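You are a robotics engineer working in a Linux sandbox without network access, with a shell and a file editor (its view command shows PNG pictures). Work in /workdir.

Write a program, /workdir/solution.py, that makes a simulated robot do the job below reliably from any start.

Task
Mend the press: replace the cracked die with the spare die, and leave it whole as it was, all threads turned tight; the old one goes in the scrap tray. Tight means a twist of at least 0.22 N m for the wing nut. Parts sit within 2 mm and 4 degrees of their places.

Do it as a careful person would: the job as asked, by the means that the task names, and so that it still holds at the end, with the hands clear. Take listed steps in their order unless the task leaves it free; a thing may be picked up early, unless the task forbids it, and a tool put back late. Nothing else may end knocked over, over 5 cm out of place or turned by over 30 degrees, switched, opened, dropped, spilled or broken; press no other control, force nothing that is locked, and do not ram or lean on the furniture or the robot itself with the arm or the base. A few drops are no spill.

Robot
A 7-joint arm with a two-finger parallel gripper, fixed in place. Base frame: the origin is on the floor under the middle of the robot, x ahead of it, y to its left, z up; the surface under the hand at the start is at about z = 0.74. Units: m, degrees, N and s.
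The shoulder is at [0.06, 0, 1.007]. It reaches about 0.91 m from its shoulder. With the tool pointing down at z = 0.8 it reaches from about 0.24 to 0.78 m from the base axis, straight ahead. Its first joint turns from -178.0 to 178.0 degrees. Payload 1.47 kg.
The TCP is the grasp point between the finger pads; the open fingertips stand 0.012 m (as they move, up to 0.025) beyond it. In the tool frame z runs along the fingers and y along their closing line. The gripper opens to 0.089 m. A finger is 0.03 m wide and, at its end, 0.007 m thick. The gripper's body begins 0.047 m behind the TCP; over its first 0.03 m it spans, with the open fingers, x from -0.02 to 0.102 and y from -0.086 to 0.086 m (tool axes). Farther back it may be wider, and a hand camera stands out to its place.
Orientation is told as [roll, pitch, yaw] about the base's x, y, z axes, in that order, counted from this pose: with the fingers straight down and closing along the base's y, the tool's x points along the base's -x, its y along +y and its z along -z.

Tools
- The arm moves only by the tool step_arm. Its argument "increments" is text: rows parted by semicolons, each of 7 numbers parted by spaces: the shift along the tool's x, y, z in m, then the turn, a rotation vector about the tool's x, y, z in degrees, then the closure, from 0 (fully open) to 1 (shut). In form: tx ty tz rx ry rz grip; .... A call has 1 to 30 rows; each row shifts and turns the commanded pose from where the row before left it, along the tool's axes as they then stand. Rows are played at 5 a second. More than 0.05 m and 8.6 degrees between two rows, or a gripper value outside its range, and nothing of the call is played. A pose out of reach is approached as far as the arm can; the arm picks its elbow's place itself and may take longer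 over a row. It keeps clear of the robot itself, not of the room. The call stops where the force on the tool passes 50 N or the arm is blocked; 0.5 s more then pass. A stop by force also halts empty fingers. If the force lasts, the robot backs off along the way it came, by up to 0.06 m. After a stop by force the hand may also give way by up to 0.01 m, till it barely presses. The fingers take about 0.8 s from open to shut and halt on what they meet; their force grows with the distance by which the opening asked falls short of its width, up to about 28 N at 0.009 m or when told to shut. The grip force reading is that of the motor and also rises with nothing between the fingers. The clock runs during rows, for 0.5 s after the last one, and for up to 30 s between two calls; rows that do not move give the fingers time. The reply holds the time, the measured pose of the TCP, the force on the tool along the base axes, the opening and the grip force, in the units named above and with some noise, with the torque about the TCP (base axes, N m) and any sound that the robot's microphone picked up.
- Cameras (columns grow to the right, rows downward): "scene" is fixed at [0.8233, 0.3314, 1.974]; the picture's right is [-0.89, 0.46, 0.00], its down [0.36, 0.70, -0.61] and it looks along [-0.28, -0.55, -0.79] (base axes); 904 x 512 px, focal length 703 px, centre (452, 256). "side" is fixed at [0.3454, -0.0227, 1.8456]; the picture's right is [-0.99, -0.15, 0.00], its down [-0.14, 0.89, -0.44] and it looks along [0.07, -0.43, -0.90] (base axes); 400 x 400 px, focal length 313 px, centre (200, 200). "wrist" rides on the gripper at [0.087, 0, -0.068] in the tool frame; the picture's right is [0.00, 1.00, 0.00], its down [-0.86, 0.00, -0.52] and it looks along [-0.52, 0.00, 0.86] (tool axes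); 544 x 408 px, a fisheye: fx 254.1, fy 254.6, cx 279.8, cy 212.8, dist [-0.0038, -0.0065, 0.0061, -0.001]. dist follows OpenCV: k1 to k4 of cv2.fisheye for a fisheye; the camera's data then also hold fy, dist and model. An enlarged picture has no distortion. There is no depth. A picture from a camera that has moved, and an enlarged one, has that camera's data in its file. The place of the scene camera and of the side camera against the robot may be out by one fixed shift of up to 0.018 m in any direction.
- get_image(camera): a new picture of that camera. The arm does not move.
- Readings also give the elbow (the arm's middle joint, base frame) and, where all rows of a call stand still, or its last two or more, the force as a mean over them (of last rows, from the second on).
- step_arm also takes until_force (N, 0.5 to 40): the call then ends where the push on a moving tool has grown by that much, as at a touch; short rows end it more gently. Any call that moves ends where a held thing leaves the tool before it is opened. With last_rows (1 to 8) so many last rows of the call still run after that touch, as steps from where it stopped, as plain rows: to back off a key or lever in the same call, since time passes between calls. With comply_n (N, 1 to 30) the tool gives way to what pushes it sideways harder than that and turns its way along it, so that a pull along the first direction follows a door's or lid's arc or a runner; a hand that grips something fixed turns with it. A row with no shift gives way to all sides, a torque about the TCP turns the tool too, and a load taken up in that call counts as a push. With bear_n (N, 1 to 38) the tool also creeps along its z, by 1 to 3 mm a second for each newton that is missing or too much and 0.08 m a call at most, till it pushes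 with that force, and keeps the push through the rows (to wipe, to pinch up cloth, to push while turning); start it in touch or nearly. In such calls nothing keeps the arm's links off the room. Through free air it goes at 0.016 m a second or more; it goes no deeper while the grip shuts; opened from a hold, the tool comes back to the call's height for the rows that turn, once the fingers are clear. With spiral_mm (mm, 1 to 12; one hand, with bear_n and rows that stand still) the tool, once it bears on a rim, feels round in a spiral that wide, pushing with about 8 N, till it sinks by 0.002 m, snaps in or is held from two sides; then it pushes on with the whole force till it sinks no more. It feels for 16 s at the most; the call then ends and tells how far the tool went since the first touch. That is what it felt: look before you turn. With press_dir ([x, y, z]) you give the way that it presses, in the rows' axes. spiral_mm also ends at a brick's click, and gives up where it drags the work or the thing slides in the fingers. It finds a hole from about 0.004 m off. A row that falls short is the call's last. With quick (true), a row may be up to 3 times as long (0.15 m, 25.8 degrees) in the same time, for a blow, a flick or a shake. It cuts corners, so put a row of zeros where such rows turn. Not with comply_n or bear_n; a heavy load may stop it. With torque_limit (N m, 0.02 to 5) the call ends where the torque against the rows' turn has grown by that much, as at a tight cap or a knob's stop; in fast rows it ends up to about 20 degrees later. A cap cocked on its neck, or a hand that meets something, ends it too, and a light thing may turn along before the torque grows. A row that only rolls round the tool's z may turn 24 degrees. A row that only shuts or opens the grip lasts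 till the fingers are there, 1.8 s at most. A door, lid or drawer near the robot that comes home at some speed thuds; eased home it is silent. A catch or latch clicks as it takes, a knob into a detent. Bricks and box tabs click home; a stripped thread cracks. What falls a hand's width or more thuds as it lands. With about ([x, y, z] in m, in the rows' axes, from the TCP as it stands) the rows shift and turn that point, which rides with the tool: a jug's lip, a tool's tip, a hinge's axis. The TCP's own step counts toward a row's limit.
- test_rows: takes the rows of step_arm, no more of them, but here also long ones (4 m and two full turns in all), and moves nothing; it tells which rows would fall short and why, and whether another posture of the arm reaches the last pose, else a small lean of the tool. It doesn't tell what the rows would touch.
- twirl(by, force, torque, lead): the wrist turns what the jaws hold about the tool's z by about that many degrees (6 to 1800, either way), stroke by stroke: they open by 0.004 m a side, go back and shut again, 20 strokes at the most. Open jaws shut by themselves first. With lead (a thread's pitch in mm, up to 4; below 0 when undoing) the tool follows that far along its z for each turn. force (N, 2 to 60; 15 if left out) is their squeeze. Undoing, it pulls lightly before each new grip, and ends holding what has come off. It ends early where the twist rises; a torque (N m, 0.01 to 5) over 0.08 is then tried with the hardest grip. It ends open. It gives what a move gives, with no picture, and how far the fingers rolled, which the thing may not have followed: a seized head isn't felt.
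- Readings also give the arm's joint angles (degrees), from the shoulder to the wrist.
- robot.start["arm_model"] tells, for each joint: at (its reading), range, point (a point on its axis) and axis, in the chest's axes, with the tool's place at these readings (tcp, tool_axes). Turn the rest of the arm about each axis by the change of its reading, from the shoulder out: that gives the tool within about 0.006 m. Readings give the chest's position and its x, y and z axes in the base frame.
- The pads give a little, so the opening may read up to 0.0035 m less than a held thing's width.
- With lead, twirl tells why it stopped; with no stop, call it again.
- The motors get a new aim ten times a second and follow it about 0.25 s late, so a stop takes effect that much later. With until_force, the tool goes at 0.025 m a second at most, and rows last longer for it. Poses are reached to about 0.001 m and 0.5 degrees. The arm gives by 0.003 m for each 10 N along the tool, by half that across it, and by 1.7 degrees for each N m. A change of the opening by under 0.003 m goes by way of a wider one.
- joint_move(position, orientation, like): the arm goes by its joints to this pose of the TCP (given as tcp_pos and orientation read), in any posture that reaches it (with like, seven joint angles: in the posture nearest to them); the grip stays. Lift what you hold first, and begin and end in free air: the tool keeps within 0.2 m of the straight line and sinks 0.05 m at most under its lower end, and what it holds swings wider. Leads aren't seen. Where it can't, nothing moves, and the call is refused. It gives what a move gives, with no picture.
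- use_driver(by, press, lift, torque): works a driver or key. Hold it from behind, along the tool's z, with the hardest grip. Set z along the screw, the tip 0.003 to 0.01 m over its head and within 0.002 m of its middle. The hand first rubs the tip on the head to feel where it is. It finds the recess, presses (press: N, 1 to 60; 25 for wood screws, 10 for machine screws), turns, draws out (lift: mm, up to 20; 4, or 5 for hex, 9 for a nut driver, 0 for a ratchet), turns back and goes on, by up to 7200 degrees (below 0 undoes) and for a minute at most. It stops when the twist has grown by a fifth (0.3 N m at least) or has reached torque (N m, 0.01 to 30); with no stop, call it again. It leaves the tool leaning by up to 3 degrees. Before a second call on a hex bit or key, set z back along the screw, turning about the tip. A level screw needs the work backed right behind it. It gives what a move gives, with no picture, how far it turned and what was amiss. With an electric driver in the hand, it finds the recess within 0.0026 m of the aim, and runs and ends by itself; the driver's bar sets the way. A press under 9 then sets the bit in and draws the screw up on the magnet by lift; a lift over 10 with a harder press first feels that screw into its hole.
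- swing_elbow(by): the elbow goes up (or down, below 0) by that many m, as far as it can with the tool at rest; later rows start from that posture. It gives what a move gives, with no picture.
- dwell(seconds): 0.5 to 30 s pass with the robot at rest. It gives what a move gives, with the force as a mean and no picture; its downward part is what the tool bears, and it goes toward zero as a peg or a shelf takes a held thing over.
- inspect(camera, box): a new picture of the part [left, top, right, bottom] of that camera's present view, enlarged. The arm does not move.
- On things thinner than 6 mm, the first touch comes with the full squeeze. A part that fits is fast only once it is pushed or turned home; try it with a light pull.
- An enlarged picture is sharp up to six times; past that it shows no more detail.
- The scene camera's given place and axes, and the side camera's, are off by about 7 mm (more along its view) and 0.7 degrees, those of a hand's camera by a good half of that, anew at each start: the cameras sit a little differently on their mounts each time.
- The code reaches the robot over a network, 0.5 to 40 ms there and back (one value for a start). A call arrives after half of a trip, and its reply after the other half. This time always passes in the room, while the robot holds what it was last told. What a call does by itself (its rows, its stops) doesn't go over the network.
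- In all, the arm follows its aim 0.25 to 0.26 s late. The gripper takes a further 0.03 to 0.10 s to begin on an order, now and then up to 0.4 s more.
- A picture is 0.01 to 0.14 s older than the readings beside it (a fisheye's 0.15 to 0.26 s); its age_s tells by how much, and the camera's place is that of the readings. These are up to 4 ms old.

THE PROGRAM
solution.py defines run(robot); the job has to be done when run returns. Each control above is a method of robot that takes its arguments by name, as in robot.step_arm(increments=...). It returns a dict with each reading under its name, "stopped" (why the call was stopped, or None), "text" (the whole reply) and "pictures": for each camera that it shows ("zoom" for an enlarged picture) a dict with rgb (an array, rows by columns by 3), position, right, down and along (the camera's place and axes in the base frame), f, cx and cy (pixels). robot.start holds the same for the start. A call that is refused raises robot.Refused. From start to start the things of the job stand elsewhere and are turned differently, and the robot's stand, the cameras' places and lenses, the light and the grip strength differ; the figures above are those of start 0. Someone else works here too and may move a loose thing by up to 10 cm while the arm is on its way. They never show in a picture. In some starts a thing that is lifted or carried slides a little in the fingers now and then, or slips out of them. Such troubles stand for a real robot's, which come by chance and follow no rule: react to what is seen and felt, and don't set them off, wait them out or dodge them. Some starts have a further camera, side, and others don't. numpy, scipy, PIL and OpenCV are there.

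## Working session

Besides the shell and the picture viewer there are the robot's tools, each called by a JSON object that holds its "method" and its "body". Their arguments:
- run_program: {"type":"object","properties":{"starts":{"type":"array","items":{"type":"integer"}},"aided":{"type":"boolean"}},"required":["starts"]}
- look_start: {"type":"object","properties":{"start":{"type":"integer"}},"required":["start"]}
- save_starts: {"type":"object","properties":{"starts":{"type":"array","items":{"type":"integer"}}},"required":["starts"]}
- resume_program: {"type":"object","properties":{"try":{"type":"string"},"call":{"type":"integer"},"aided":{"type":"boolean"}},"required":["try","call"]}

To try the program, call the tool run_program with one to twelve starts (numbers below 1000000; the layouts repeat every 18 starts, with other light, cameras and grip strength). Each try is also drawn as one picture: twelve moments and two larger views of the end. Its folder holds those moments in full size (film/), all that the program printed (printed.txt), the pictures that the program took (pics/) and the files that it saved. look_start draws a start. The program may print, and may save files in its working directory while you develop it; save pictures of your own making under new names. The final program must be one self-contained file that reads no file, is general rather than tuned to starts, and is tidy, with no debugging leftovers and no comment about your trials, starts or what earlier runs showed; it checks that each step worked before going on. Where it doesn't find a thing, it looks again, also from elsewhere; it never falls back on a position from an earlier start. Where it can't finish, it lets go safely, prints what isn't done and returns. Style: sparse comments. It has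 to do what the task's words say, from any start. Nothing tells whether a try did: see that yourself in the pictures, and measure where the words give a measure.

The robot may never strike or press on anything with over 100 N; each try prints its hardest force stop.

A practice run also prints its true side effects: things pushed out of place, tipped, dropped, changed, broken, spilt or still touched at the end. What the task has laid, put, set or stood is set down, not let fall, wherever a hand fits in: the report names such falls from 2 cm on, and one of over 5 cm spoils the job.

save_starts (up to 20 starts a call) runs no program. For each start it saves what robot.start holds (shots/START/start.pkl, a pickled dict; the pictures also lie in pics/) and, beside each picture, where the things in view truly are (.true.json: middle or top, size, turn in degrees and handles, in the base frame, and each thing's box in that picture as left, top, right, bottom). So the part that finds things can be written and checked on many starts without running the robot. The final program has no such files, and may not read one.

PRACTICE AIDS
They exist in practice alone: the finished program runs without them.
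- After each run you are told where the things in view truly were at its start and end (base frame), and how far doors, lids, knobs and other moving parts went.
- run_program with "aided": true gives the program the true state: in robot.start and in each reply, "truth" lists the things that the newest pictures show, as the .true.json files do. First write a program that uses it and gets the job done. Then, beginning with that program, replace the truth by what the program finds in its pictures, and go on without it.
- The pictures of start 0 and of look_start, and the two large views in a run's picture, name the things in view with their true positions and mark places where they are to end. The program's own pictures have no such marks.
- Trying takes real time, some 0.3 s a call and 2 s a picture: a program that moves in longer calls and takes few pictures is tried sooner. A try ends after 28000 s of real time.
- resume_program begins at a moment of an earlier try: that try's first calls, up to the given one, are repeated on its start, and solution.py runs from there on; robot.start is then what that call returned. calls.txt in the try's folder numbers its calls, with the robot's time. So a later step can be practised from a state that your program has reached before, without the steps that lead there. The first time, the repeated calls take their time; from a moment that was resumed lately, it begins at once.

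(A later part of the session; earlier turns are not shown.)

```bash
sed -n 1,520p /tmp/new.py
```

```text
"""Replace the cracked die of a pasta press with the spare one."""
from collections import Counter
from functools import cached_property, lru_cache
from itertools import product

import cv2
import numpy as np
from scipy.spatial.transform import Rotation

MM = 0.001
X, Y, Z = np.eye(3)
DOWN = np.diag([-1.0, 1.0, -1.0])


# ---------------------------------------------------------------- geometry

def pose(p=(0, 0, 0), R=np.eye(3)):
    T = np.eye(4)
    T[:3, :3], T[:3, 3] = R, p
    return T


def spin(rotvec):
    return Rotation.from_rotvec(rotvec, degrees=True).as_matrix()


def rotvec(R):
    return Rotation.from_matrix(R).as_rotvec(degrees=True)


def apply(T, points):
    return points @ T[:3, :3].T + T[:3, 3]


def inv(T):
    return np.linalg.inv(T)


def norm(v):
    return np.linalg.norm(v, axis=-1)


def unit(v):
    return v / np.maximum(norm(v), 1e-12)[..., None]


def wrap(angle, period=360):
    return (angle + period / 2) % period - period / 2


def heading(v):
    return np.degrees(np.arctan2(v[1], v[0]))


def angle(a, b):
    return np.degrees(np.arctan2(norm(np.cross(a, b)), a @ b))


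def shifted(T, by):
    return pose(T[:3, 3] + by, T[:3, :3])


def placed(p, R, point):
    """The pose with rotation R that brings a point of the body to p."""
    return pose(p - R @ point, R)


def alike(A, B, distance, degrees):
    return norm(A[:3, 3] - B[:3, 3]) < distance and norm(rotvec(A[:3, :3].T @ B[:3, :3])) < degrees


def level(v):
    return v * [1, 1, 0]


def upright(T, height=None):
    return pose([*T[:2, 3], T[2, 3] if height is None else height], spin(heading(T[:3, 0]) * Z))


def grid(reach, step):
    """Level offsets that fill a square."""
    ticks = np.arange(-round(reach / step), round(reach / step) + 1) * step
    return np.stack(np.meshgrid(ticks, ticks, [0.0]), -1).reshape(-1, 3)


class Shape:
    """Convex solids, given in mm, with the edges that a camera can see on them."""
    SIDES = 16

    def __init__(self, spacing=2.0):
        self.spacing = spacing
        self.points, self.tangents, self.facings, self.skin = np.zeros((4, 0, 3))
        self.cones, self.hulls = [], np.zeros((0, self.SIDES + 2, 4))

    def _edge(self, points, tangents, facings=0):
        self.points = np.vstack([self.points, points * MM])
        self.tangents = np.vstack([self.tangents, np.broadcast_to(tangents, points.shape)])
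        self.facings = np.vstack([self.facings, np.broadcast_to(facings, points.shape)])

    def _hull(self, normals, anchors):
        normals = unit(np.array(normals, float))
        planes = np.c_[normals, np.sum(normals * anchors, 1) * MM]
        self.hulls = np.vstack([self.hulls, np.resize(planes, (1, self.SIDES + 2, 4))])

    def _cover(self, a, b):
        self.skin = np.vstack([self.skin, np.linspace(a, b, 2 + int(norm(b - a).max() / 12)).reshape(-1, 3) * MM])

    def _steps(self, length, least=1):
        count = max(least, round(length / self.spacing))
        return (np.arange(count)[:, None] + 0.5) / count

    def line(self, a, b, trim=0.0):
        a, b = np.array(a, float), np.array(b, float)
        along, length = unit(b - a), norm(b - a) - 2 * trim
        if length > 0:
            self._edge(a + along * (trim + length * self._steps(length)), along)
        return self

    def circle(self, centre, radius, R=np.eye(3), facing=0):
        """A rim; with facing, one that shows only from about that direction."""
        turn = 2 * np.pi * self._steps(2 * np.pi * radius, 8)
        cos, sin = np.cos(turn), np.sin(turn)
        self._edge(centre + radius * (cos * R[:, 0] + sin * R[:, 1]), cos * R[:, 1] - sin * R[:, 0], facing)
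        return self

    def prism(self, outline, low, high, R=np.eye(3), trim=0.0, edges=3):
        """A counter-clockwise outline, drawn out along the third axis of R; edges=2 rounds its corners."""
        foot, top = (np.c_[outline, np.full(len(outline), h)] @ R.T for h in (low, high))
        sides = np.cross(np.roll(foot, -1, 0) - foot, R[:, 2])
        self._hull([*sides, -R[:, 2], R[:, 2]], [*foot, foot[0], top[0]])
        for i in range(len(foot)):
            for k, (a, b) in enumerate(((foot[i - 1], foot[i]), (top[i - 1], top[i]), (foot[i], top[i]))):
                self._cover(a, b)
                if k < edges:
                    self.line(a, b, trim)
        return self

    def box(self, xs, ys, zs, **options):
        return self.prism([(xs[0], ys[0]), (xs[1], ys[0]), (xs[1], ys[1]), (xs[0], ys[1])], *zs, **options)

    def lathe(self, profile, rims=(), at=(0, 0, 0), R=np.eye(3)):
        """A turned body of (radius, height) pairs; rims lists the pairs that are sharp."""
        axis, turn = R[:, 2], 2 * np.pi * np.arange(self.SIDES)[:, None] / self.SIDES
        out = np.cos(turn) * R[:, 0] + np.sin(turn) * R[:, 1]
        for (r0, h0), (r1, h1) in zip(profile, profile[1:]):
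            if h1 > h0:
                a, b = at + h0 * axis, at + h1 * axis
                self._hull([*(out * (h1 - h0) + axis * (r0 - r1)), -axis, axis], [*(a + 0.98 * r0 * out), a, b])
                self._cover(a + r0 * out, b + r1 * out)
                if h1 - h0 > 2.5:
                    self.cones.append((a * MM, b * MM, r0 * MM, r1 * MM, self._steps(h1 - h0, 2)))
        for i in rims:
            self.circle(at + profile[i][1] * axis, profile[i][0], R)
        return self

    def add(self, other, T):
        self._edge(apply(T, other.points) / MM, other.tangents @ T[:3, :3].T, other.facings @ T[:3, :3].T)
        self.skin = np.vstack([self.skin, apply(T, other.skin)])
        self.cones += [(apply(T, a), apply(T, b), *rest) for a, b, *rest in other.cones]
        normals = other.hulls[..., :3] @ T[:3, :3].T
        self.hulls = np.vstack([self.hulls, np.dstack([normals, other.hulls[..., 3] + normals @ T[:3, 3]])])
        return self

    def distance(self, points):
        """About how far each point lies outside the solids."""
        return np.min([(points @ planes[:, :3].T - planes[:, 3]).max(1) for planes in self.hulls], 0)

    def hides(self, points, eye):
        hidden = np.zeros(len(points), bool)
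        for planes in self.hulls:
            depth = planes[:, 3] - 0.15 * MM - points @ planes[:, :3].T
            rate = (eye - points) @ planes[:, :3].T + 1e-12
            enter = np.where(rate < 0, depth / rate, 0).max(1)
            hidden |= np.maximum(enter, 0) < np.where(rate > 0, depth / rate, 1).min(1)
        return hidden

    def edges(self, eye):
        """Points and tangents of the edges and outlines that are seen from eye."""
        shown = np.sum(self.facings * unit(eye - self.points), 1) >= 0.55 * norm(self.facings)
        points, tangents = [self.points[shown]], [self.tangents[shown]]
        for a, b, r0, r1, steps in self.cones:
            axis = unit(b - a)
            height = (eye - a) @ axis
            out = eye - a - height * axis
            cos = (r0 + (r1 - r0) * height / norm(b - a)) / max(norm(out), 1e-9)
            for side in (-1, 1) if abs(cos) < 0.9 else ():
                ray = cos * unit(out) + side * np.sqrt(1 - cos ** 2) * np.cross(axis, unit(out))
                run = b - a + (r1 - r0) * ray
                points.append(a + r0 * ray + steps * run)
                tangents.append(np.tile(unit(run), (len(steps), 1)))
        points, tangents = np.vstack(points), np.vstack(tangents)
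        seen = ~self.hides(points, eye)
        return points[seen], tangents[seen]


# ------------------------------------------------------------------- parts

STUD_X, SHELF_Z, BARREL_Z, BRIDGE_Z, NUT_Z, STUD_Z = 60, 72, 78, 166, 178, 191
PRESS_TOP, PITCH, THREAD_START = 243.9 * MM, 1.25 * MM, 7.5 * MM
PAD = 15  # half the width of a finger


def stand_shape():
    shape = Shape(4).box((-95.2, 95.2), (-60.2, 60.2), (0, 7), trim=5)
    shape.box((-78, 78), (-34, 34), (60, SHELF_Z), trim=1)
    shape.add(Shape(2).circle(SHELF_Z * Z, 17.45), pose())
    for x in (-STUD_X, STUD_X):
        shape.lathe([(3.95, SHELF_Z), (3.95, NUT_Z)], at=x * X)
        shape.add(Shape(1).lathe([(3.95, NUT_Z), (3.95, STUD_Z - 3), (3, STUD_Z - 1.8), (2.9, STUD_Z)], [3], at=x * X), pose())
    return shape


def die_shape():
    shape = Shape(1.5).lathe([(16, -8), (17, -7), (17, 0), (23, 0), (23, 13), (21.85, 14)], [0, 3, 5])
    for radius, count in ((0, 1), (6.5, 6), (13, 12)):
        for k, face in product(range(count), (-8, 14)):
            shape.circle(spin(360 / count * k * Z) @ X * radius + face * Z, 1.37, facing=unit(face * Z))
    return shape


def barrel_shape():
    profile = [(27, 0), (27, 11.3), (24, 14), (24, 80), (25.55, 80), (25.55, 88)]
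    return Shape(2).lathe(profile, [0, 1, 2, 5]).circle(88 * Z, 21)


def bridge_shape():
    shape = Shape(2).box((-75, 75), (-14.95, 14.95), (0, 12), trim=1)
    shape.lathe([(20.3, -18), (20.3, -8), (5.85, -8), (5.85, 0)], [0, 1])
    shape.lathe([(13.85, 12), (13.85, 24.5), (12.3, 26), (5.85, 26), (5.85, 61), (8.8, 61), (8.8, 77.5), (7.3, 79)], [0])
    handle = [(3.95, 9), (3.95, 20), (6.85, 20), (8.85, 44), (7.85, 55), (6.3, 56)]
    for side in (-1, 1):
        shape.add(Shape(1).circle(side * STUD_X * X + 12 * Z, 4.5), pose())
        shape.lathe(handle, [2], at=70.2 * Z, R=spin(90 * side * X))
    return shape


def nut_shape():
    shape = Shape(1).lathe([(8.85, 0), (7.4, 11.1)], [0, 1]).circle(11.1 * Z, 4.3)
    wing = [(6.5, 2.6), (18, 8.1), (19.1, 10), (19.5, 18.7), (18.6, 20.8), (16.7, 21.7), (12.3, 21.3), (10.6, 20), (6.5, 11)]
    for side in (np.eye(3), spin(180 * Z)):
        shape.prism(wing, -1.95, 1.95, side @ spin(90 * X), edges=2)
        for corner in ((16.2, 0, 10.4), (16.5, 0, 18.7)):
            shape.add(Shape(0.5).lathe([(3, -1.5), (3, 1.5)], at=side @ corner, R=spin(90 * X)), pose())
    return shape


def tray_shape():
    shape = Shape(4)
    for k in range(4):
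        side = spin(90 * k * Z)
        shape.box((-60, 60), (57, 60), (0, 29), R=side, edges=0)
        for y, z in ((60, 29), (57, 29), (60, 1), (56.7, 4)):
            shape.line(side @ [-50, y, z], side @ [50, y, z])
    return shape


def tip_length(opening):
    """How far the fingertips stand beyond the TCP."""
    return np.interp(opening / MM, [15, 27, 44, 62, 75, 89], [24.4, 24.6, 23.5, 20.7, 17.2, 12]) * MM


@lru_cache(maxsize=None)
def hand_shape(opening_mm, whole=False):
    gap, tip, half = opening_mm / 2, tip_length(opening_mm * MM) / MM, PAD + (0.2 if whole else 1.5)
    shape = Shape().box((-30, 30), (-53, 53), (-100, -47), edges=0)
    for side in (np.eye(3), spin(180 * Z)):
        shape.box((-half, half), (gap, gap + 7.5), (tip - 50, tip), R=side, edges=0)
        shape.box((-16.5, 16.5), (gap, gap + 15), (tip - 50, tip - 15), R=side, edges=0)
        knuckle = [(gap, -82), (gap + 45, -82), (gap + 45, tip - 60), (gap + 20, tip - 35), (gap, tip - 35)]
        shape.prism(knuckle, -17, 17, side @ np.array([Y, Z, X]).T, edges=0)
    if whole:
        shape.box((0, 112), (-16, 16), (-130, -62), edges=0).box((-57, 0), (-20, 20), (-150, -82), edges=0)
        shape.lathe([(50, -260), (42, -150), (38, -65)])
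    return shape


def pad_points(width):
    """Points just inside a thing of this width, in front of each of the two pads."""
    face = grid(0.0135, 0.0015)[:, [0, 2, 1]] * [1, 0, 0.7] + (tip_length(width) - 0.0105) * Z
    return np.array([face + side * (width / 2 - 0.0015) * Y for side in (-1, 1)])


class Part:
    """A thing of the job. Its origin lies on its axis, foot above its lowest point; it is yellowish from tan upward.

    holds lists (height of the contact, closing axis or None if it is round, width, depths of the fingertips).
    entry is how far it sinks into the press on the way to its seat. All are given in mm.
    """

    def __init__(self, name, shape, symmetry, holds=(), seat=(0, 0, 0), entry=0, tan=-np.inf):
        self.name, self.shape, self.symmetry, self.holds = name, shape, symmetry, holds
        self.seat, self.entry = pose(np.array(seat) * MM), entry * MM
        self.tan = shape.skin[shape.skin[:, 2] >= tan * MM]
        low, high = shape.skin.min(0), shape.skin.max(0)
        self.foot, self.middle = -low[2], (low + high) / 2
        self.radius = norm(shape.skin - self.middle).max()
        self.pose = self.seat

    def centre(self, T=None):
        return apply(self.pose if T is None else T, self.middle)

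    def skin(self, T=None):
        return apply(self.pose if T is None else T, self.shape.skin)

    def resting(self, p, R):
        """The pose with rotation R that has the part's middle over p and its lowest point level with p."""
        T = placed(p, R, self.middle)
        return shifted(T, (p[2] - self.skin(T)[:, 2].min()) * Z)

    def turns(self, T):
        """The poses in which the part looks just as in T."""
        return [T @ pose(R=spin(a * Z)) for a in np.arange(0, 360, self.symmetry or 15)]

    def like(self, T):
        """Of the poses that look like T, the one that is turned least from the last known."""
        turn = heading(T[:3, :3].T @ self.pose[:3, 0])
        return T @ pose(R=spin((turn - (wrap(turn, self.symmetry) if self.symmetry else 0)) * Z))

    def attitudes(self, tilts, step):
        for tilt in tilts:
            ways = np.linspace(0, 360, max(1, round(360 * np.sin(np.radians(tilt)) / step)), endpoint=False)
            for way, yaw in product(ways, np.arange(0, self.symmetry or 1, step)):
                yield spin(tilt * spin(way * Z) @ X) @ spin(yaw * Z)


# ------------------------------------------------------------------ vision

class View:
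    """A picture with its lens and its place; a wrist picture also knows the hand."""

    def __init__(self, picture, tool=None, opening=None):
        self.lens, self.rgb, self.tool, self.opening = picture, np.asarray(picture["rgb"]), tool, opening
        axes = np.array([picture[k] for k in ("right", "down", "along")]).T
        self.camera = pose(picture["position"], Rotation.from_matrix(axes).as_matrix())
        self.maps = {}

    @cached_property
    def slopes(self):
        tone = cv2.GaussianBlur(np.sqrt(self.rgb.astype(np.float32) + 8), (0, 0), 0.9)
        return [cv2.Sobel(tone, cv2.CV_32F, i, 1 - i, scale=1 / 8) for i in (1, 0)]

    @cached_property
    def tint(self):
        """Hue, saturation and brightness on scales that suit wood."""
        tone = np.log(cv2.GaussianBlur(self.rgb.astype(np.float32), (0, 0), 1.5) + 10)
        return tone @ np.float32([[1, -2, 1], [1, 0, -1], [0, 1, 0]]).T

    @property
    def eye(self):
        return self.camera[:3, 3]

    @property
    def size(self):
        return np.array(self.rgb.shape[1::-1])

    def project(self, points, camera=None):
        lens = self.lens
        q = apply(inv(self.camera if camera is None else camera), points)
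        scale = 1 / np.maximum(q[..., 2], 1e-4)
        if lens.get("model") == "fisheye":
            off = np.maximum(norm(q[..., :2]), 1e-9)
            ray = np.arctan2(off, q[..., 2])
            scale = ray * np.polyval([*lens["dist"][::-1], 1], ray ** 2) / off
        return q[..., :2] * scale[..., None] * [lens["f"], lens.get("fy", lens["f"])] + [lens["cx"], lens["cy"]]

    def pixels(self, points):
        return np.clip(np.rint(self.project(points)), 0, self.size - 1).astype(int)

    def tint_at(self, points):
        pixels = self.pixels(points)
        return self.tint[pixels[..., 1], pixels[..., 0]]

    def pixel_size(self, point):
        across = unit(np.cross(point - self.eye, self.camera[:3, 1]))
        return MM / norm(self.project(point + across * MM) - self.project(point))

    def covered(self, points, others=()):
        """Which points are out of the picture, or behind the fingers or other (shape, pose) pairs."""
        pixels = self.project(points)
        hidden = np.any((pixels < 3) | (pixels > self.size - 4), -1) | (unit(points - self.eye) @ self.camera[:3, 2] < 0.52)
        hand = [] if self.tool is None else [(hand_shape(round(self.opening / MM) * (self.opening > 0.008)), self.tool)]
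        for shape, T in [*others, *hand]:
            hidden |= shape.hides(apply(inv(T), points), apply(inv(T), self.eye))
        return hidden

    def outlines(self, clouds):
        """A mask of the pixels within the outlines of some clouds of points."""
        mask = np.zeros(self.rgb.shape[:2], np.uint8)
        for points in filter(len, clouds):
            cv2.fillConvexPoly(mask, cv2.convexHull(np.int32(self.pixels(points))), 1)
        return cv2.dilate(mask, np.ones((5, 5))) > 0

    def edges(self, shape, T, others=()):
        points, tangents = shape.edges(apply(inv(T), self.eye))
        seen = ~self.covered(apply(T, points), others)
        seen &= norm(np.cross(tangents @ T[:3, :3].T, unit(apply(T, points) - self.eye))) > 0.25
        return points[seen], tangents[seen]

    def trace(self, points, tangents, T):
        """Pixels and unit normals of edge points."""
        pixels = self.project(apply(T, points))
        along = unit(self.project(apply(T, points + tangents * 0.2 * MM)) - pixels)
        return pixels, along[:, ::-1] * [1, -1]

    def match(self, pixels, normals, reach):
        """Offset to the likeliest edge along each normal, and how clear it is (0 to 1)."""
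        steps = np.arange(-reach - 1, reach + 1.1, 0.5)
        along = normals[:, ::-1] * [-1, 1]
        spots = (pixels[:, None] + steps[:, None] * normals[:, None]).astype(np.float32)
        gx, gy = (np.mean([cv2.remap(g, spots + np.float32(k * along[:, None]), None, cv2.INTER_LINEAR)
                           for k in (-1.5, 0, 1.5)], 0) for g in self.slopes)
        across, lengthwise = (norm(gx * v[:, :1, None] + gy * v[:, 1:, None]) for v in (normals, along))
        before, here, after = across[:, :-2], across[:, 1:-1], across[:, 2:]
        strength = np.maximum(here - 1.5 * lengthwise[:, 1:-1], 0) * (here >= before) * (here > after)
        clear = strength ** 2 / (strength ** 2 + 0.2 ** 2)
        best = np.arange(len(pixels)), np.argmax(strength ** 0.5 * np.exp(-(steps[1:-1] / reach) ** 2), 1)
        bend = np.minimum(before[best] - 2 * here[best] + after[best], -1e-6)
        return steps[1:-1][best[1]] + np.clip(0.25 * (before[best] - after[best]) / bend, -0.3, 0.3), clear[best]

    def edge_maps(self, slack):
        """For eight directions, how near each pixel is to an edge that faces that way."""
        if slack not in self.maps:
            (gx, gy), maps = self.slopes, []
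            disc = cv2.getStructuringElement(cv2.MORPH_ELLIPSE, (2 * slack - 1, 2 * slack - 1))
            for turn in np.arange(8) * np.pi / 8:
                cos, sin = np.float32([np.cos(turn), np.sin(turn)])
                strength = np.maximum(norm(gx * cos + gy * sin) - 1.5 * norm(gy * cos - gx * sin), 0) ** 2
                maps.append(cv2.GaussianBlur(cv2.dilate(strength / (strength + 0.4 ** 2), disc), (0, 0), slack / 2))
            self.maps[slack] = np.array(maps)
        return self.maps[slack]


def scan(view, shape, starts, offsets, step):
    """Slide each start pose over the offsets. Returns (score, pose) for each start, the best first."""
    maps = view.edge_maps(int(np.clip(round(0.5 * step / view.pixel_size(starts[0][:3, 3])), 1, 12)))
    found = []
    for T in starts:
        points, tangents = view.edges(shape, T)
        if len(points) >= 30:
            some = np.linspace(0, len(points) - 1, min(len(points), 150)).astype(int)
            normals = view.trace(points[some], tangents[some], T)[1]
            ways = np.rint(heading(normals.T) / 22.5).astype(int) % 8
            pixels = view.pixels(apply(T, points[some]) + offsets[:, None])
            scores = maps[ways, pixels[..., 1], pixels[..., 0]].sum(1) / (len(some) + 15)
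            found.append((scores.max(), shifted(T, offsets[scores.argmax()])))
    return sorted(found, key=lambda pair: -pair[0])


def search(view, shape, starts, offsets, step, spread, others=(), axes=np.eye(3), tries=5):
    """Scan, then fit the best few. Returns the best pose and its share of edges found."""
    reach = float(np.clip(step / view.pixel_size(starts[0][:3, 3]), 3, 16))
    fits = [fit([view], shape, T, spread, others, np.geomspace(reach, 2, 3), axes)
            for _, T in scan(view, shape, starts, offsets, step)[:tries]]
    return max(fits, key=lambda pair: pair[1], default=(starts[0], 0.0))


def locate(views, shape, starts, offsets, step, spread, others, tries):
    """Scan in the first view, find the distance in the others, and fit in all. Returns (pose, score) pairs."""
    main, reach = views[0], float(np.clip(step / views[0].pixel_size(starts[0][:3, 3]), 4, 20))
    fits = [fit([main], shape, T, spread, others, np.geomspace(reach, 3, 3))
            for _, T in scan(main, shape, starts, offsets, step)[:tries]]
    found = []
    for T, _ in sorted(fits, key=lambda pair: -pair[1])[:tries // 8 + 1]:
        depths = np.arange(-12, 13)[:, None] * step / 2 * unit(T[:3, 3] - main.eye) * (spread[2] > 1)
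        for view in views[1:]:
            found += [fit(views, shape, moved, spread, others, (12, 8, 5, 3, 2)) for _, moved in scan(view, shape, [T], depths, step / 2)]
    return found


def nudged(T, change, axes):
    """T moved by six numbers: a shift in mm and a turn in degrees, along the given axes."""
    return pose(T[:3, 3] + axes @ change[:3] * MM, spin(axes @ change[3:]) @ T[:3, :3])


def fit(views, shape, start, spread, others=(), reaches=(8, 5, 3, 2), axes=np.eye(3), mount_spread=None):
    """Pull a shape onto the edges in the views. Returns its pose and the share of edges found.

    spread tells how far the pose may stray; with mount_spread the camera's mount is fitted too.
    """
    prior = np.maximum([*spread, *([] if mount_spread is None else mount_spread)], 1e-4)
    change, cameras = np.zeros(len(prior)), [view.camera for view in views]

    def camera(i, c):
        return cameras[i] if mount_spread is None else cameras[i] @ nudged(pose(), c[6:], np.eye(3))

    for reach in reaches:
        samples = [view.edges(shape, nudged(start, change[:6], axes), others) for view in views]
        used = [i for i, (points, _) in enumerate(samples) if len(points)]
        if sum(len(points) for points, _ in samples) < 25:
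            return start, 0.0
        for _ in range(3):
            rates, offsets, clear, ways = [], [], [], []
            for i in used:
                pixels, normals = views[i].trace(*samples[i], nudged(start, change[:6], axes))
                found = views[i].match(pixels, normals, reach)
                moved = [views[i].project(apply(nudged(start, c[:6], axes), samples[i][0]), camera(i, c))
                         for c in change + 0.01 * np.eye(len(change))]
                rates.append(np.sum((np.array(moved) - pixels) * normals, -1).T / 0.01)
                offsets.append(found[0])
                clear.append(found[1])
                ways.extend(np.rint(heading(normals.T) / 45).astype(int) % 4)
            rates, offsets, clear = np.vstack(rates), np.concatenate(offsets), np.concatenate(clear)
            step = np.zeros(len(change))
            for scale in (1.0, 0.6, 0.35, 0.35):
                weighted = rates.T * clear / (1 + ((offsets - rates @ step) / (scale * reach)) ** 2) ** 2 / 4
                step = np.linalg.solve(weighted @ rates + np.diag(prior ** -2), weighted @ offsets - change / prior ** 2)
            change = change + step
            for i, view in enumerate(views):
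                view.camera = camera(i, change)
    found, weights = clear * np.exp(-((offsets - rates @ step) / 1.8) ** 2), (np.bincount(ways)[ways] + 5) ** -0.7
    return nudged(start, change[:6], axes), float(weights @ found / (weights.sum() + 0.3))


# --------------------------------------------------------------------- arm

class Trouble(Exception):
    """A step did not work out."""


class Arm:
```

```bash
sed -n 520,1010p /tmp/new.py
```

```text
class Arm:
    FULL_OPENING = 0.0889
    GRAIN = np.repeat([0.0001, 0.01], 3)  # the arm rounds each row to this

    def __init__(self, robot):
        self.robot, self.model = robot, robot.start["arm_model"]
        self.chest = np.array(robot.start["chest position"])
        self.shoulder = self.chest + self.model["point"][1]
        self.read(robot.start)
        self.aim = self.held_at = self.tool
        self.hold = None  # the opening while the fingers hold something
        self.set_fingers(self.opening)
        self.wide = View(robot.start["pictures"]["wrist"], self.tool, self.opening)
        self.mount = self.nominal_mount = inv(self.tool) @ self.wide.camera

    def read(self, reply):
        self.reply, self.opening, self.stopped = reply, reply["opening"], (reply.get("stopped") or "").split(";")[0]
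        self.tool = pose(reply["tcp_pos"], Rotation.from_euler("xyz", reply["orientation"], degrees=True).as_matrix() @ DOWN)

    def check_hold(self):
        if self.hold and self.opening < max(self.hold - 5 * MM, 1.5 * MM):
            raise Trouble("the part has slipped")
        self.held_at = self.tool

    def chain(self, q):
        """The tool pose at some joint angles, with the axis of each joint and a point on it."""
        model, link, axes, points = self.model, pose(self.chest), [], []
        for axis, point, turn in zip(np.array(model["axis"]), np.array(model["point"]), q - model["at"]):
            axes.append(link[:3, :3] @ axis)
            points.append(apply(link, point))
            link = link @ placed(point, spin(axis * turn), point)
        return link @ pose(model["tcp"], np.array(model["tool_axes"]).T), np.array(axes), np.array(points)

    def joints(self, goal):
        """Joint angles for a tool pose, with the elbow on top; None if the arm would be too stretched or folded."""
        way = heading(goal[:3, 3] - self.shoulder)
        q = np.array([way, 10, 0, 100, 0, 80, wrap(way - heading(goal[:3, 0]))])
        for _ in range(25):
            tool, axes, points = self.chain(q)
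            error = np.r_[goal[:3, 3] - tool[:3, 3], 0.3 * np.radians(rotvec(goal[:3, :3] @ tool[:3, :3].T))]
            if norm(error) < 0.5 * MM:
                q[6] = wrap(q[6])
                low, high = np.array(self.model["range"]).T
                return q if np.all((q > low + 6) & (q < high - 6)) and q[1] > -38 and 40 < q[3] < 157 else None
            rates = np.c_[np.cross(axes, tool[:3, 3] - points), 0.3 * axes].T * [1, 1, 0, 1, 1, 1, 1]
            q = q + np.clip(np.degrees(rates.T @ np.linalg.solve(rates @ rates.T + 1e-4 * np.eye(6), error)), -25, 25)
        return None

    def forearm(self, q):
        """Points along the forearm and the wrist."""
        elbow, _, wrist, flange = self.chain(q)[2][3:]
        return np.vstack([np.linspace(elbow, wrist, 12), np.linspace(wrist, flange, 5)])

    def above(self, T, height):
        """T raised to a height, and moved toward the shoulder or away from it as far as the reach demands."""
        T, out = shifted(T, max(height - T[2, 3], 0) * Z), unit(level(T[:3, 3] - self.shoulder))
        for by in sorted(np.arange(-20, 14) * 0.015, key=abs):
            goal = shifted(T, by * out)
            if self.joints(goal) is not None:
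                return goal
        return None

    def row(self, shift=(0, 0, 0), turn=(0, 0, 0)):
        return [*shift, *turn, self.closure]

    def play(self, rows, **options):
        """Play rows. Returns True if a touch or twist that was asked for ended them."""
        for first in range(0, len(rows), 30):
            batch, start = np.array(rows[first:first + 30]), self.aim
            batch[:, :6] = np.diff(np.rint(batch[:, :6].cumsum(0) / self.GRAIN), axis=0, prepend=0) * self.GRAIN
            text = "; ".join(" ".join(f"{value:.4f}" for value in row) for row in batch)
            self.read(self.robot.step_arm(increments=text, **options))
            for row in batch:
                self.aim = self.aim @ pose(row[:3], spin(row[3:6]))
            if self.stopped and "until_force" in options:
                way = unit(self.aim[:3, 3] - start[:3, 3])
                self.aim = shifted(self.aim, way * (way @ (self.tool[:3, 3] - self.aim[:3, 3])))
            elif self.stopped:
                self.aim = self.tool
            if self.stopped and (not options or "left" in self.stopped):
                self.aim = self.tool
                raise Trouble(self.stopped)
            self.check_hold()
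            if self.stopped:
                return True
        return False

    def line(self, goal, step=0.03):
        shift, R = goal[:3, 3] - self.aim[:3, 3], self.aim[:3, :3]
        turn = rotvec(R.T @ goal[:3, :3])
        count = int(max(norm(shift) / step, norm(turn) / 8)) + 1
        return [self.row((R @ spin(turn * i / count)).T @ shift / count, turn / count) for i in range(count)]

    def move(self, goal, step=0.03, rest=0):
        self.play(self.line(goal, step) + [self.row()] * rest)
        if not alike(self.tool, goal, 0.01, 4):
            self.aim = self.tool
            raise Trouble("the arm fell short of its aim")

    def feel(self, goal, force, step=0.002):
        """Move until the push has grown by force. Returns True on a touch."""
        return self.play(self.line(goal, step), until_force=force)

    def settle(self, goal, within=0.4 * MM):
        """Creep up on a pose by the readings, since a single move misses it by a little."""
        for _ in range(3):
            shift, turn = goal[:3, 3] - self.tool[:3, 3], rotvec(goal[:3, :3] @ self.tool[:3, :3].T)
            if norm(shift * [1, 1, 0.4]) < within and norm(turn) < within / MM:
                break
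            self.move(pose(self.aim[:3, 3] + 0.5 * shift, spin(0.5 * turn) @ self.aim[:3, :3]), rest=1)

    def jump(self, goal):
        """Go through free air by the joints, which keeps the elbow on top."""
        orientation = Rotation.from_matrix(goal[:3, :3] @ DOWN).as_euler("xyz", degrees=True)
        end = self.joints(goal)
        try:
            self.read(self.robot.joint_move(position=goal[:3, 3].tolist(), orientation=orientation.tolist(), like=end.tolist()))
        except self.robot.Refused:
            path = zip(np.linspace(self.aim[:3, 3], goal[:3, 3], 5), np.linspace(self.reply["joint angles"], end, 5))
            for p, q in list(path)[1:-1]:
                self.move(pose(p, self.chain(q)[0][:3, :3]))
            return self.move(goal)
        self.aim = self.tool if self.stopped else goal
        if self.stopped:
            raise Trouble(self.stopped)
        self.check_hold()

    def set_fingers(self, opening):
        self.closure = float(np.clip(1 - opening / self.FULL_OPENING, 0, 1))

    def fingers(self, opening):
        self.set_fingers(opening)
        self.play([self.row()] * 2)

    def rest(self, seconds=0.5):
        self.read(self.robot.dwell(seconds=seconds))

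    def look(self, points=None):
        """A wrist picture; with points, enlarged so that they fill it."""
        if points is None:
            picture = self.robot.get_image(camera="wrist")["pictures"]["wrist"]
        else:
            size = self.wide.size
            pixels = np.clip(self.wide.project(points, self.tool @ self.mount), 0, size)
            half = np.clip(np.ptp(pixels, axis=0).max() / 2 + 4, 85, size.min() / 2 - 1)
            middle = np.clip((pixels.min(0) + pixels.max(0)) / 2, half, size - half)
            box = [int(value) for value in (*(middle - half), *(middle + half))]
            picture = self.robot.inspect(camera="wrist", box=box)["pictures"]["zoom"]
        view = View(picture, opening=self.opening)
        view.tool = pose(self.tool[:3, 3], view.camera[:3, :3] @ self.nominal_mount[:3, :3].T)
        view.camera = view.tool @ self.mount
        return view


# ------------------------------------------------------------ the work place

TABLE_HEIGHT, TRAY_FLOOR = 0.74, 0.004
SEEN = 0.5

# How far a fit may stray: shifts in mm, then turns in degrees.
STANDING = (6, 6, 0.03, 0.03, 0.03, 8)
LOOSE = (8, 8, 8, 10, 10, 10)
LYING = (6, 6, 1, 3, 3, 8)
FIRM = (0.3, 0.3, 0.02, 0.03, 0.03, 0.5)
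SLID = (4, 1, 4, 2, 8, 4)


def peaks(values, points, apart, least, count):
    """The points with the highest values, kept apart from each other."""
    found = []
    while len(found) < count and values.max(initial=least) > least:
        found.append(points[values.argmax()])
        values = values * (norm(points - found[-1]) > apart)
    return found


def smooth(values, cells):
    side = round(len(values) ** 0.5)
    return cv2.blur(np.float32(values).reshape(side, side), (cells, cells)).ravel()


class Cell:
    """Knows where things are, and looks for them."""

    def __init__(self, robot):
        self.robot, self.arm, self.table = robot, Arm(robot), TABLE_HEIGHT
        die, nut = die_shape(), nut_shape()
        self.stand = Part("press", stand_shape(), 180, tan=np.inf)
        self.tray = Part("scrap tray", tray_shape(), 90, tan=np.inf)
        self.cracked, self.spare = (Part(name, die, 60, [(7, None, 46, (9, 3.8))], (0, 0, SHELF_Z), 8)
                                    for name in ("cracked die", "spare die"))
        holds = [(84, None, 51, (18, 8)), (58, None, 48, (12,))]
        self.barrel = Part("barrel", barrel_shape(), 0, holds, (0, 0, BARREL_Z), 8)
        holds = [(70, X, 18, (9, 5)), (6, Y, 30, (6,)), (-13, None, 40.6, (6,))]
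        self.bridge = Part("bridge", bridge_shape(), 180, holds, (0, 0, BRIDGE_Z), 25, tan=60)
        holds = [(18, Y, 4, (3.5,)), (12.5, X, 38.5, (5, 3.5, 2.7, 2)), (10.8, Z, 21.6, (5, 3))]
        self.nuts = [Part(name, nut, 180, holds, (x, 0, NUT_Z), 13)
                     for name, x in (("first wing nut", -STUD_X), ("second wing nut", STUD_X))]
        self.mounted = [self.cracked, self.barrel, self.bridge, *self.nuts]
        self.parts = [self.stand, self.tray, self.spare, *self.mounted]
        self.missing = {part: None for part in self.parts[:3]}  # with the place where each was lost
        self.held = self.in_hand = self.wood = None
        self.survey = []

    def known(self, *but):
        hidden = [*but, *self.missing, *(self.mounted if self.stand in self.missing else [])]
        return [part for part in self.parts if part not in hidden]

    def others(self, *but):
        return [(part.shape, part.pose) for part in self.known(*but)]

    def seat(self, part):
        return self.stand.pose @ part.seat

    def on_table(self, p):
        return level(p) + self.table * Z

    def stands(self, part):
        return angle(part.pose[:3, 2], Z) < 5 and abs(part.pose[2, 3] - part.foot - self.table) < 0.003

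    def move_press(self, T):
        for part in (*self.mounted, self.stand):
            part.pose = T @ inv(self.stand.pose) @ part.pose

    def travel(self, goal):
        """Go to a tool pose, over the top of everything unless it is close by."""
        arm = self.arm
        if norm(level(goal[:3, 3] - arm.aim[:3, 3])) > 0.02 or norm(rotvec(goal[:3, :3].T @ arm.aim[:3, :3])) > 12:
            top = max([self.table + 0.2] + [part.skin()[:, 2].max() for part in self.known(self.held)])
            load = np.vstack([hand_shape(0, True).skin, *([self.held.skin(self.in_hand)] if self.held else [])])
            below = max(-(load @ T[2, :3]).min() for T in (arm.aim, goal))
            start, end = (arm.above(T, top + below + 0.03) for T in (arm.aim, goal))
            if end is None:
                raise Trouble("a place is out of reach")
            if start is not None and start[2, 3] > arm.aim[2, 3] + MM:
                arm.move(start)
            arm.jump(end)
        arm.move(goal, rest=1)

    def view_from(self, target, distance, roll=0, tilt=0, side=0, slant=14):
        """Bring the camera to a distance from the target, with the last joint at about roll. Returns whether it could."""
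        arm = self.arm
        R = spin((heading(target - arm.shoulder) + 180 - roll) * Z) @ DOWN @ spin(tilt * Y)
        eye = target - distance * R @ spin(-slant * Y) @ Z + side * R[:, 1]
        goal = arm.above(placed(eye, R, arm.mount[:3, 3]), self.table + 0.3)
        if goal is not None:
            self.travel(goal)
        return goal is not None

    def look_at(self, *parts, margin=0.01):
        if self.held:
            self.held.pose = self.arm.tool @ self.in_hand
        points = np.vstack([part.skin()[::3] for part in parts])
        return self.arm.look(np.vstack([points + margin * way for way in (X, -X, Y, -Y)]))

    # The press and the camera's mount

    def green_spots(self, views):
        points = self.on_table(self.arm.shoulder) + 0.03 * Z + grid(0.8, 0.01)
        green = sum((view.tint_at(points)[:, :2].sum(1) < -0.5) & ~view.covered(points) for view in views)
        return peaks(smooth(green, 13) * (norm(level(points - self.arm.shoulder)) < 0.8), points, 0.12, 0.15, 3)

    def press_guesses(self):
        arm, start = self.arm, self.robot.start["pictures"]
        yield from self.green_spots([arm.wide] + [View(start[name]) for name in start if name != "wrist"])
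        first = heading(arm.wide.tool[:3, 3] - arm.shoulder)
        for way in np.clip(first + np.array([0, 45, -45, 90, -90, 135]), -110, 110):
            self.view_from(self.on_table(arm.shoulder) + spin(way * Z) @ X * 0.5, 0.5)
            yield from self.green_spots([arm.look()])

    def find_press(self, stand):
        press = Shape()
        for part in (stand, *self.mounted):
            if part not in self.nuts:
                press.add(part.shape, part.seat)
        for guess in self.press_guesses():
            self.view_from(self.on_table(guess), 0.45)
            view = self.arm.look()
            starts = [pose(self.on_table(guess), spin(yaw * Z)) for yaw in range(0, 180, 5)]
            T, score = search(view, press, starts, grid(0.07, 0.004), 0.004, (10, 10, 10, 0.5, 0.5, 5))
            if score > 0.35 and self.calibrate(press, upright(stand.like(T)), view):
                return
        raise Trouble("the press was not found")

    def calibrate(self, press, T, first):
        """Fit the press in views from all round; the first time, fit the mount of the camera with it."""
        arm, wide, close = self.arm, [first], []
        for roll, tilt, side in ((-120, 0, 0.04), (0, 25, -0.04), (120, 0, -0.03)):
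            self.view_from(T[:3, 3] + 0.12 * Z, 0.29, roll, tilt, side, 26)
            wide.append(arm.look())
            close.append(arm.look(apply(T, press.skin)))
        spread, mount_spread = (20, 20, 20, 0.03, 0.03, 5), (8, 8, 8, 0.6, 0.6, 0.6)
        if self.survey:
            T, spread, mount_spread = upright(T, self.table), STANDING, None
        T, _ = fit(wide, press, T, spread, reaches=(14, 9, 6, 3), mount_spread=mount_spread)
        for view in close:
            view.camera = view.tool @ inv(first.tool) @ first.camera
        T, score = fit(close, press, T, spread, reaches=(6, 4, 2.5, 2), mount_spread=mount_spread)
        if score < 0.55:
            return False
        arm.mount, self.table = inv(close[0].tool) @ close[0].camera, T[2, 3]
        self.move_press(upright(T))
        del self.missing[self.stand]
        if not self.survey:
            self.feel_height()
        for view in wide:
            view.camera = view.tool @ arm.mount
        ring = self.stand.pose[:3, 3] + grid(0.22, 0.01)
        self.wood = np.median(np.vstack([view.tint_at(ring[~view.covered(ring, self.others())]) for view in wide]), 0)
        for view in wide:
            self.remember(view)
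        return True

    def feel_height(self):
        """Touch the top of the bridge, as the camera judges heights less well than the rest."""
        arm, top = self.arm, apply(self.stand.pose, PRESS_TOP * Z)
        goal = pose(top + tip_length(0) * Z, spin((heading(top - arm.shoulder) + 180) * Z) @ DOWN)
        arm.fingers(0)
        self.travel(shifted(goal, 0.012 * Z))
        error = (arm.tool[2, 3] - goal[2, 3]) * Z if arm.feel(shifted(goal, -0.008 * Z), 2) else 0 * Z
        arm.move(shifted(goal, 0.02 * Z))
        arm.mount, self.table = shifted(arm.mount, -error), self.table + error[2]
        self.move_press(shifted(self.stand.pose, error))

    # Free room

    def bare(self, tint):
        off = tint - self.wood
        return np.all((off > [-0.045, -0.18, -0.7]) & (off < [0.045, 0.3, 0.5]), -1)

    def remember(self, view):
        """Keep a wide view with the pixels whose rays are free down to the table or a known thing."""
        free = self.bare(view.tint) | view.outlines(part.skin() for part in self.known())
        self.survey.append((view, cv2.medianBlur(np.uint8(free), 7) > 0))

    def unseen(self, points):
        """Which points no view has shown to be free air."""
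        unseen = np.ones(len(points), bool)
        for view, free in self.survey:
            pixels = view.pixels(points)
            unseen &= ~free[pixels[:, 1], pixels[:, 0]] | (pixels % (view.size - 1) == 0).any(1)
        return unseen

    def free_spots(self, part, count):
        """Places on the table near the press that leave room round the part."""
        points = self.on_table(self.stand.pose[:3, 3]) + grid(0.45, 0.01)
        table = np.any([self.bare(view.tint_at(points)) & ~view.covered(points) for view, _ in self.survey], 0)
        gap = np.ones(len(points))
        for other in self.known(part):
            outline = cv2.convexHull(np.float32(other.skin()[:, :2] / MM))
            away = -np.array([cv2.pointPolygonTest(outline, tuple(p / MM), True) for p in points[:, :2]]) * MM
            table |= away < 0.03
            gap = np.minimum(gap, away - (0.03 if other in (self.stand, self.tray, self.spare) else 0))
        side = round(len(points) ** 0.5)
        edge = cv2.distanceTransform(np.uint8(smooth(table, 5) > 0.6).reshape(side, side), cv2.DIST_L2, 5).ravel() * 0.01
        size, out = norm(level(part.shape.skin)).max(), norm(level(points - self.arm.shoulder))
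        worth = (1 - norm(level(points - self.stand.pose[:3, 3])) - 3 * np.maximum(0.05 + size - gap, 0)
                 - 2 * np.maximum(0.09 + size - edge, 0) - 2 * np.maximum(np.abs(out - 0.48) - 0.1, 0))
        return peaks(worth * (np.minimum(gap, edge) > size + 0.01) * (out > 0.32) * (out < 0.66), points, 0.04, 0, count)

    # Single things

    def sight(self, part, view=None, spread=STANDING):
        """Measure a thing close to where it should be. Returns whether it is there."""
        view, others = view or self.look_at(part), self.others(part)
        T, score = fit([view], part.shape, part.pose, spread, others)
        if score < 0.62:
            yaws = np.arange(0, part.symmetry or 1, 6) if part in self.nuts else np.arange(-18, 19, 3)
            starts = [placed(part.centre(), spin(yaw * Z) @ part.pose[:3, :3], part.middle) for yaw in yaws]
            T, score = max((T, score), search(view, part.shape, starts, grid(0.012, 0.001), 0.0015, spread, others),
                           key=lambda pair: pair[1])
        if score > SEEN and part is self.stand:
            self.move_press(upright(T, self.table))
        elif score > SEEN:
            part.pose = part.like(T)
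        return score > SEEN

    def confirm(self, part, spread=STANDING):
        """Sight a thing from here, or else from other sides; if it is not there, it counts as missing."""
        if not self.sight(part, spread=spread):
            if not any(self.sight(part, view, spread) for view in self.close_views(part, part.centre(), (-70, 70))):
                self.lose(part)

    def lose(self, part):
        self.missing[self.stand if part in self.mounted else part] = part.centre()
        raise Trouble(f"the {part.name} is not where it should be")

    def sight_held(self, view):
        """Measure how the held part sits in the fingers. The further it seems to have slid, the more proof is asked."""
        part, axes = self.held, view.tool[:3, :3]
        others, start = self.others(part), view.tool @ self.in_hand
        fits = [(*fit([view], part.shape, start, FIRM, others, axes=axes), 0),
                (*fit([view], part.shape, start, SLID, others, (14, 8, 5, 3, 2), axes), 0.06)]
        if max(score for _, score, _ in fits) < 0.6:
            pads = apply(view.tool, 0.016 * Z)
            starts = [placed(pads, spin(a * axes[:, 1]), pads) @ start for a in range(-32, 33, 4)]
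            offsets = grid(0.012, 0.001)[:, [0, 2, 1]] @ axes.T
            fits.append((*search(view, part.shape, starts, offsets, 0.0015, SLID, others, axes), 0.15))
        T, score, _ = max(fits, key=lambda found: found[1] - found[2])
        if score > 0.4:
            part.pose = part.like(T)
            self.in_hand = inv(view.tool) @ part.pose
        return score > 0.4

    def blobs(self, part, view, layers):
        """For the points of some level grids, how much something new and of the part's size stands out there."""
        off, bare = view.tint - self.wood, self.bare(view.tint)
        known = view.outlines(other.skin() for other in self.known(part))
        tan = view.outlines(apply(other.pose, other.tan) for other in self.known(part))
        red, yellow, pale = off[..., 0] > 0.3, (off[..., 0] < -0.08) & (off[..., 1] > -0.15), off[..., 1] < -0.1
        sharp = cv2.dilate(norm(np.dstack(view.slopes)), np.ones((17, 17))) > 1 + 0.7 * pale  # glare has soft edges
        odd = red & ~known if part is self.tray else np.where(known, yellow & ~tan, ~bare & sharp & ~red)
        room = (bare | known | red) & ~odd
        cells = 31 if part is self.tray else min(2 * int(part.radius / 0.005) + 1, 15)
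        found = []
        for points in layers:
            u, v = view.pixels(points).T
            ring = (9 * smooth(room[v, u], 3 * cells) - smooth(room[v, u], cells)) / 8
            found.append(smooth(odd[v, u], cells) * ring ** 2)
        return np.concatenate(found)

    def likely_places(self, part, views, around, reach):
        """Where the part may rest, on the table or on another thing; the likeliest first."""
        heights = np.arange(0.012, 0.02 if part is self.tray else 0.24, 0.012)
        layers = [self.on_table(around) + height * Z + grid(0.42, 0.004) for height in heights]
        blobs = np.array([self.blobs(part, view, layers) for view in views])
        some = blobs.max(0) > 0.12
        points, blobs = np.vstack(layers)[some], blobs[:, some]
        gap = np.min([points[:, 2] - self.table] + [shape.distance(apply(inv(T), points)) for shape, T in self.others(part)], 0)
        borne = (gap > 0) & (gap < 0.6 * part.radius + 0.006)
        points, blobs = points[borne], blobs[:, borne]
        seen = ~np.array([view.covered(points, self.others(part)) for view in views])
        weight = (np.sqrt(np.maximum(blobs, 0)) * seen).sum(0) / (seen.sum(0) + 1)
        return peaks(weight / (1 + 0.5 * (norm(level(points - around)) / reach) ** 3), points, 0.02 + part.radius, 0.12, 3)

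    def close_views(self, part, p, rolls=(-120, 0, 120)):
        for roll in rolls:
            if self.view_from(p, 0.3, roll, slant=22):
                yield self.arm.look(p + (part.radius + 0.03) * np.vstack([np.eye(3), -np.eye(3)]))

    def may_rest(self, part, T, views):
        """Whether the part could be at this pose: borne by something, in plain view, and not mistaken for its twin."""
        skin, others = part.skin(T), self.others(part)
        gaps = [skin[:, 2].min() - self.table] + [shape.distance(apply(inv(at), skin)).min() for shape, at in others]
        twin = any(other.shape is part.shape and norm(other.centre() - part.centre(T)) < 0.01 for other in self.known(part))
        return (gaps[0] > -0.004 and min(gaps) < 0.005 and not twin
                and np.mean([view.covered(skin, others) for view in views]) < 0.65)

    def recognise(self, part, p, views):
        """The pose that fits best round a place, with its score. Upright on the table is tried first."""
        others, step, reach = self.others(part), part.radius / 8, 0.012 + 0.6 * part.radius
        views = sorted(views, key=lambda view: view.covered(p + grid(part.radius, step), others).mean())
        low, best = p[2] < self.table + 1.2 * part.radius, (part.pose, 0)
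        rounds = [([0], 5, step / 2, STANDING, 8)] * bool(low) + [(range(0, 181, 15), 15, step, LOOSE, 60)] * bool(part.holds)
        for tilts, turn, pitch, spread, tries in rounds if len(views) > 1 else ():
            starts = [part.resting(self.on_table(p), R) if low else placed(p, R, part.middle) for R in part.attitudes(tilts, turn)]
            found = locate(views, part.shape, starts, grid(reach, pitch), pitch, spread, others, tries)
            best = max([best] + [pair for pair in found if self.may_rest(part, pair[0], views)], key=lambda pair: pair[1])
            if best[1] > 0.7:
                break
        return best

    def guesses(self, part):
        """Places to try for a missing thing: first where it was lost, then all round the press."""
        press, lost, seat = self.stand.pose[:3, 3], self.missing[part], part.centre(self.seat(part))
        targets = [press + spin(way * Z) @ X * 0.25 for way in range(0, 360, 60)]
        if lost is None:
            yield from self.likely_places(part, [view for view, _ in self.survey], press, 0.35)
        else:
            targets = [lost, press, *sorted(targets, key=lambda target: norm(target - lost))]
            if part.holds and norm(level(lost - seat)) < 0.02:
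                yield seat + 0.4 * part.entry * Z
        for target in targets:
            views = [self.arm.look() for roll in (-120, 0, 120) if self.view_from(self.on_table(target), 0.42, roll)]
            if views:
                yield from self.likely_places(part, views, target, 0.15)

    def find(self, part):
        tried = []
        for p in self.guesses(part):
            if all(norm(p - before) > 0.015 for before in tried):
                tried.append(p)
                T, score = self.recognise(part, p, self.close_views(part, p))
                if score > SEEN:
                    part.pose = part.like(T)
                    if self.stands(part):
                        part.pose = upright(part.pose, self.table + part.foot)
                    elif part.skin()[:, 2].min() < self.table + 0.002:
                        part.pose = part.resting(self.on_table(part.centre()), part.pose[:3, :3])
                    del self.missing[part]
                    return self.remember(self.arm.look())
```

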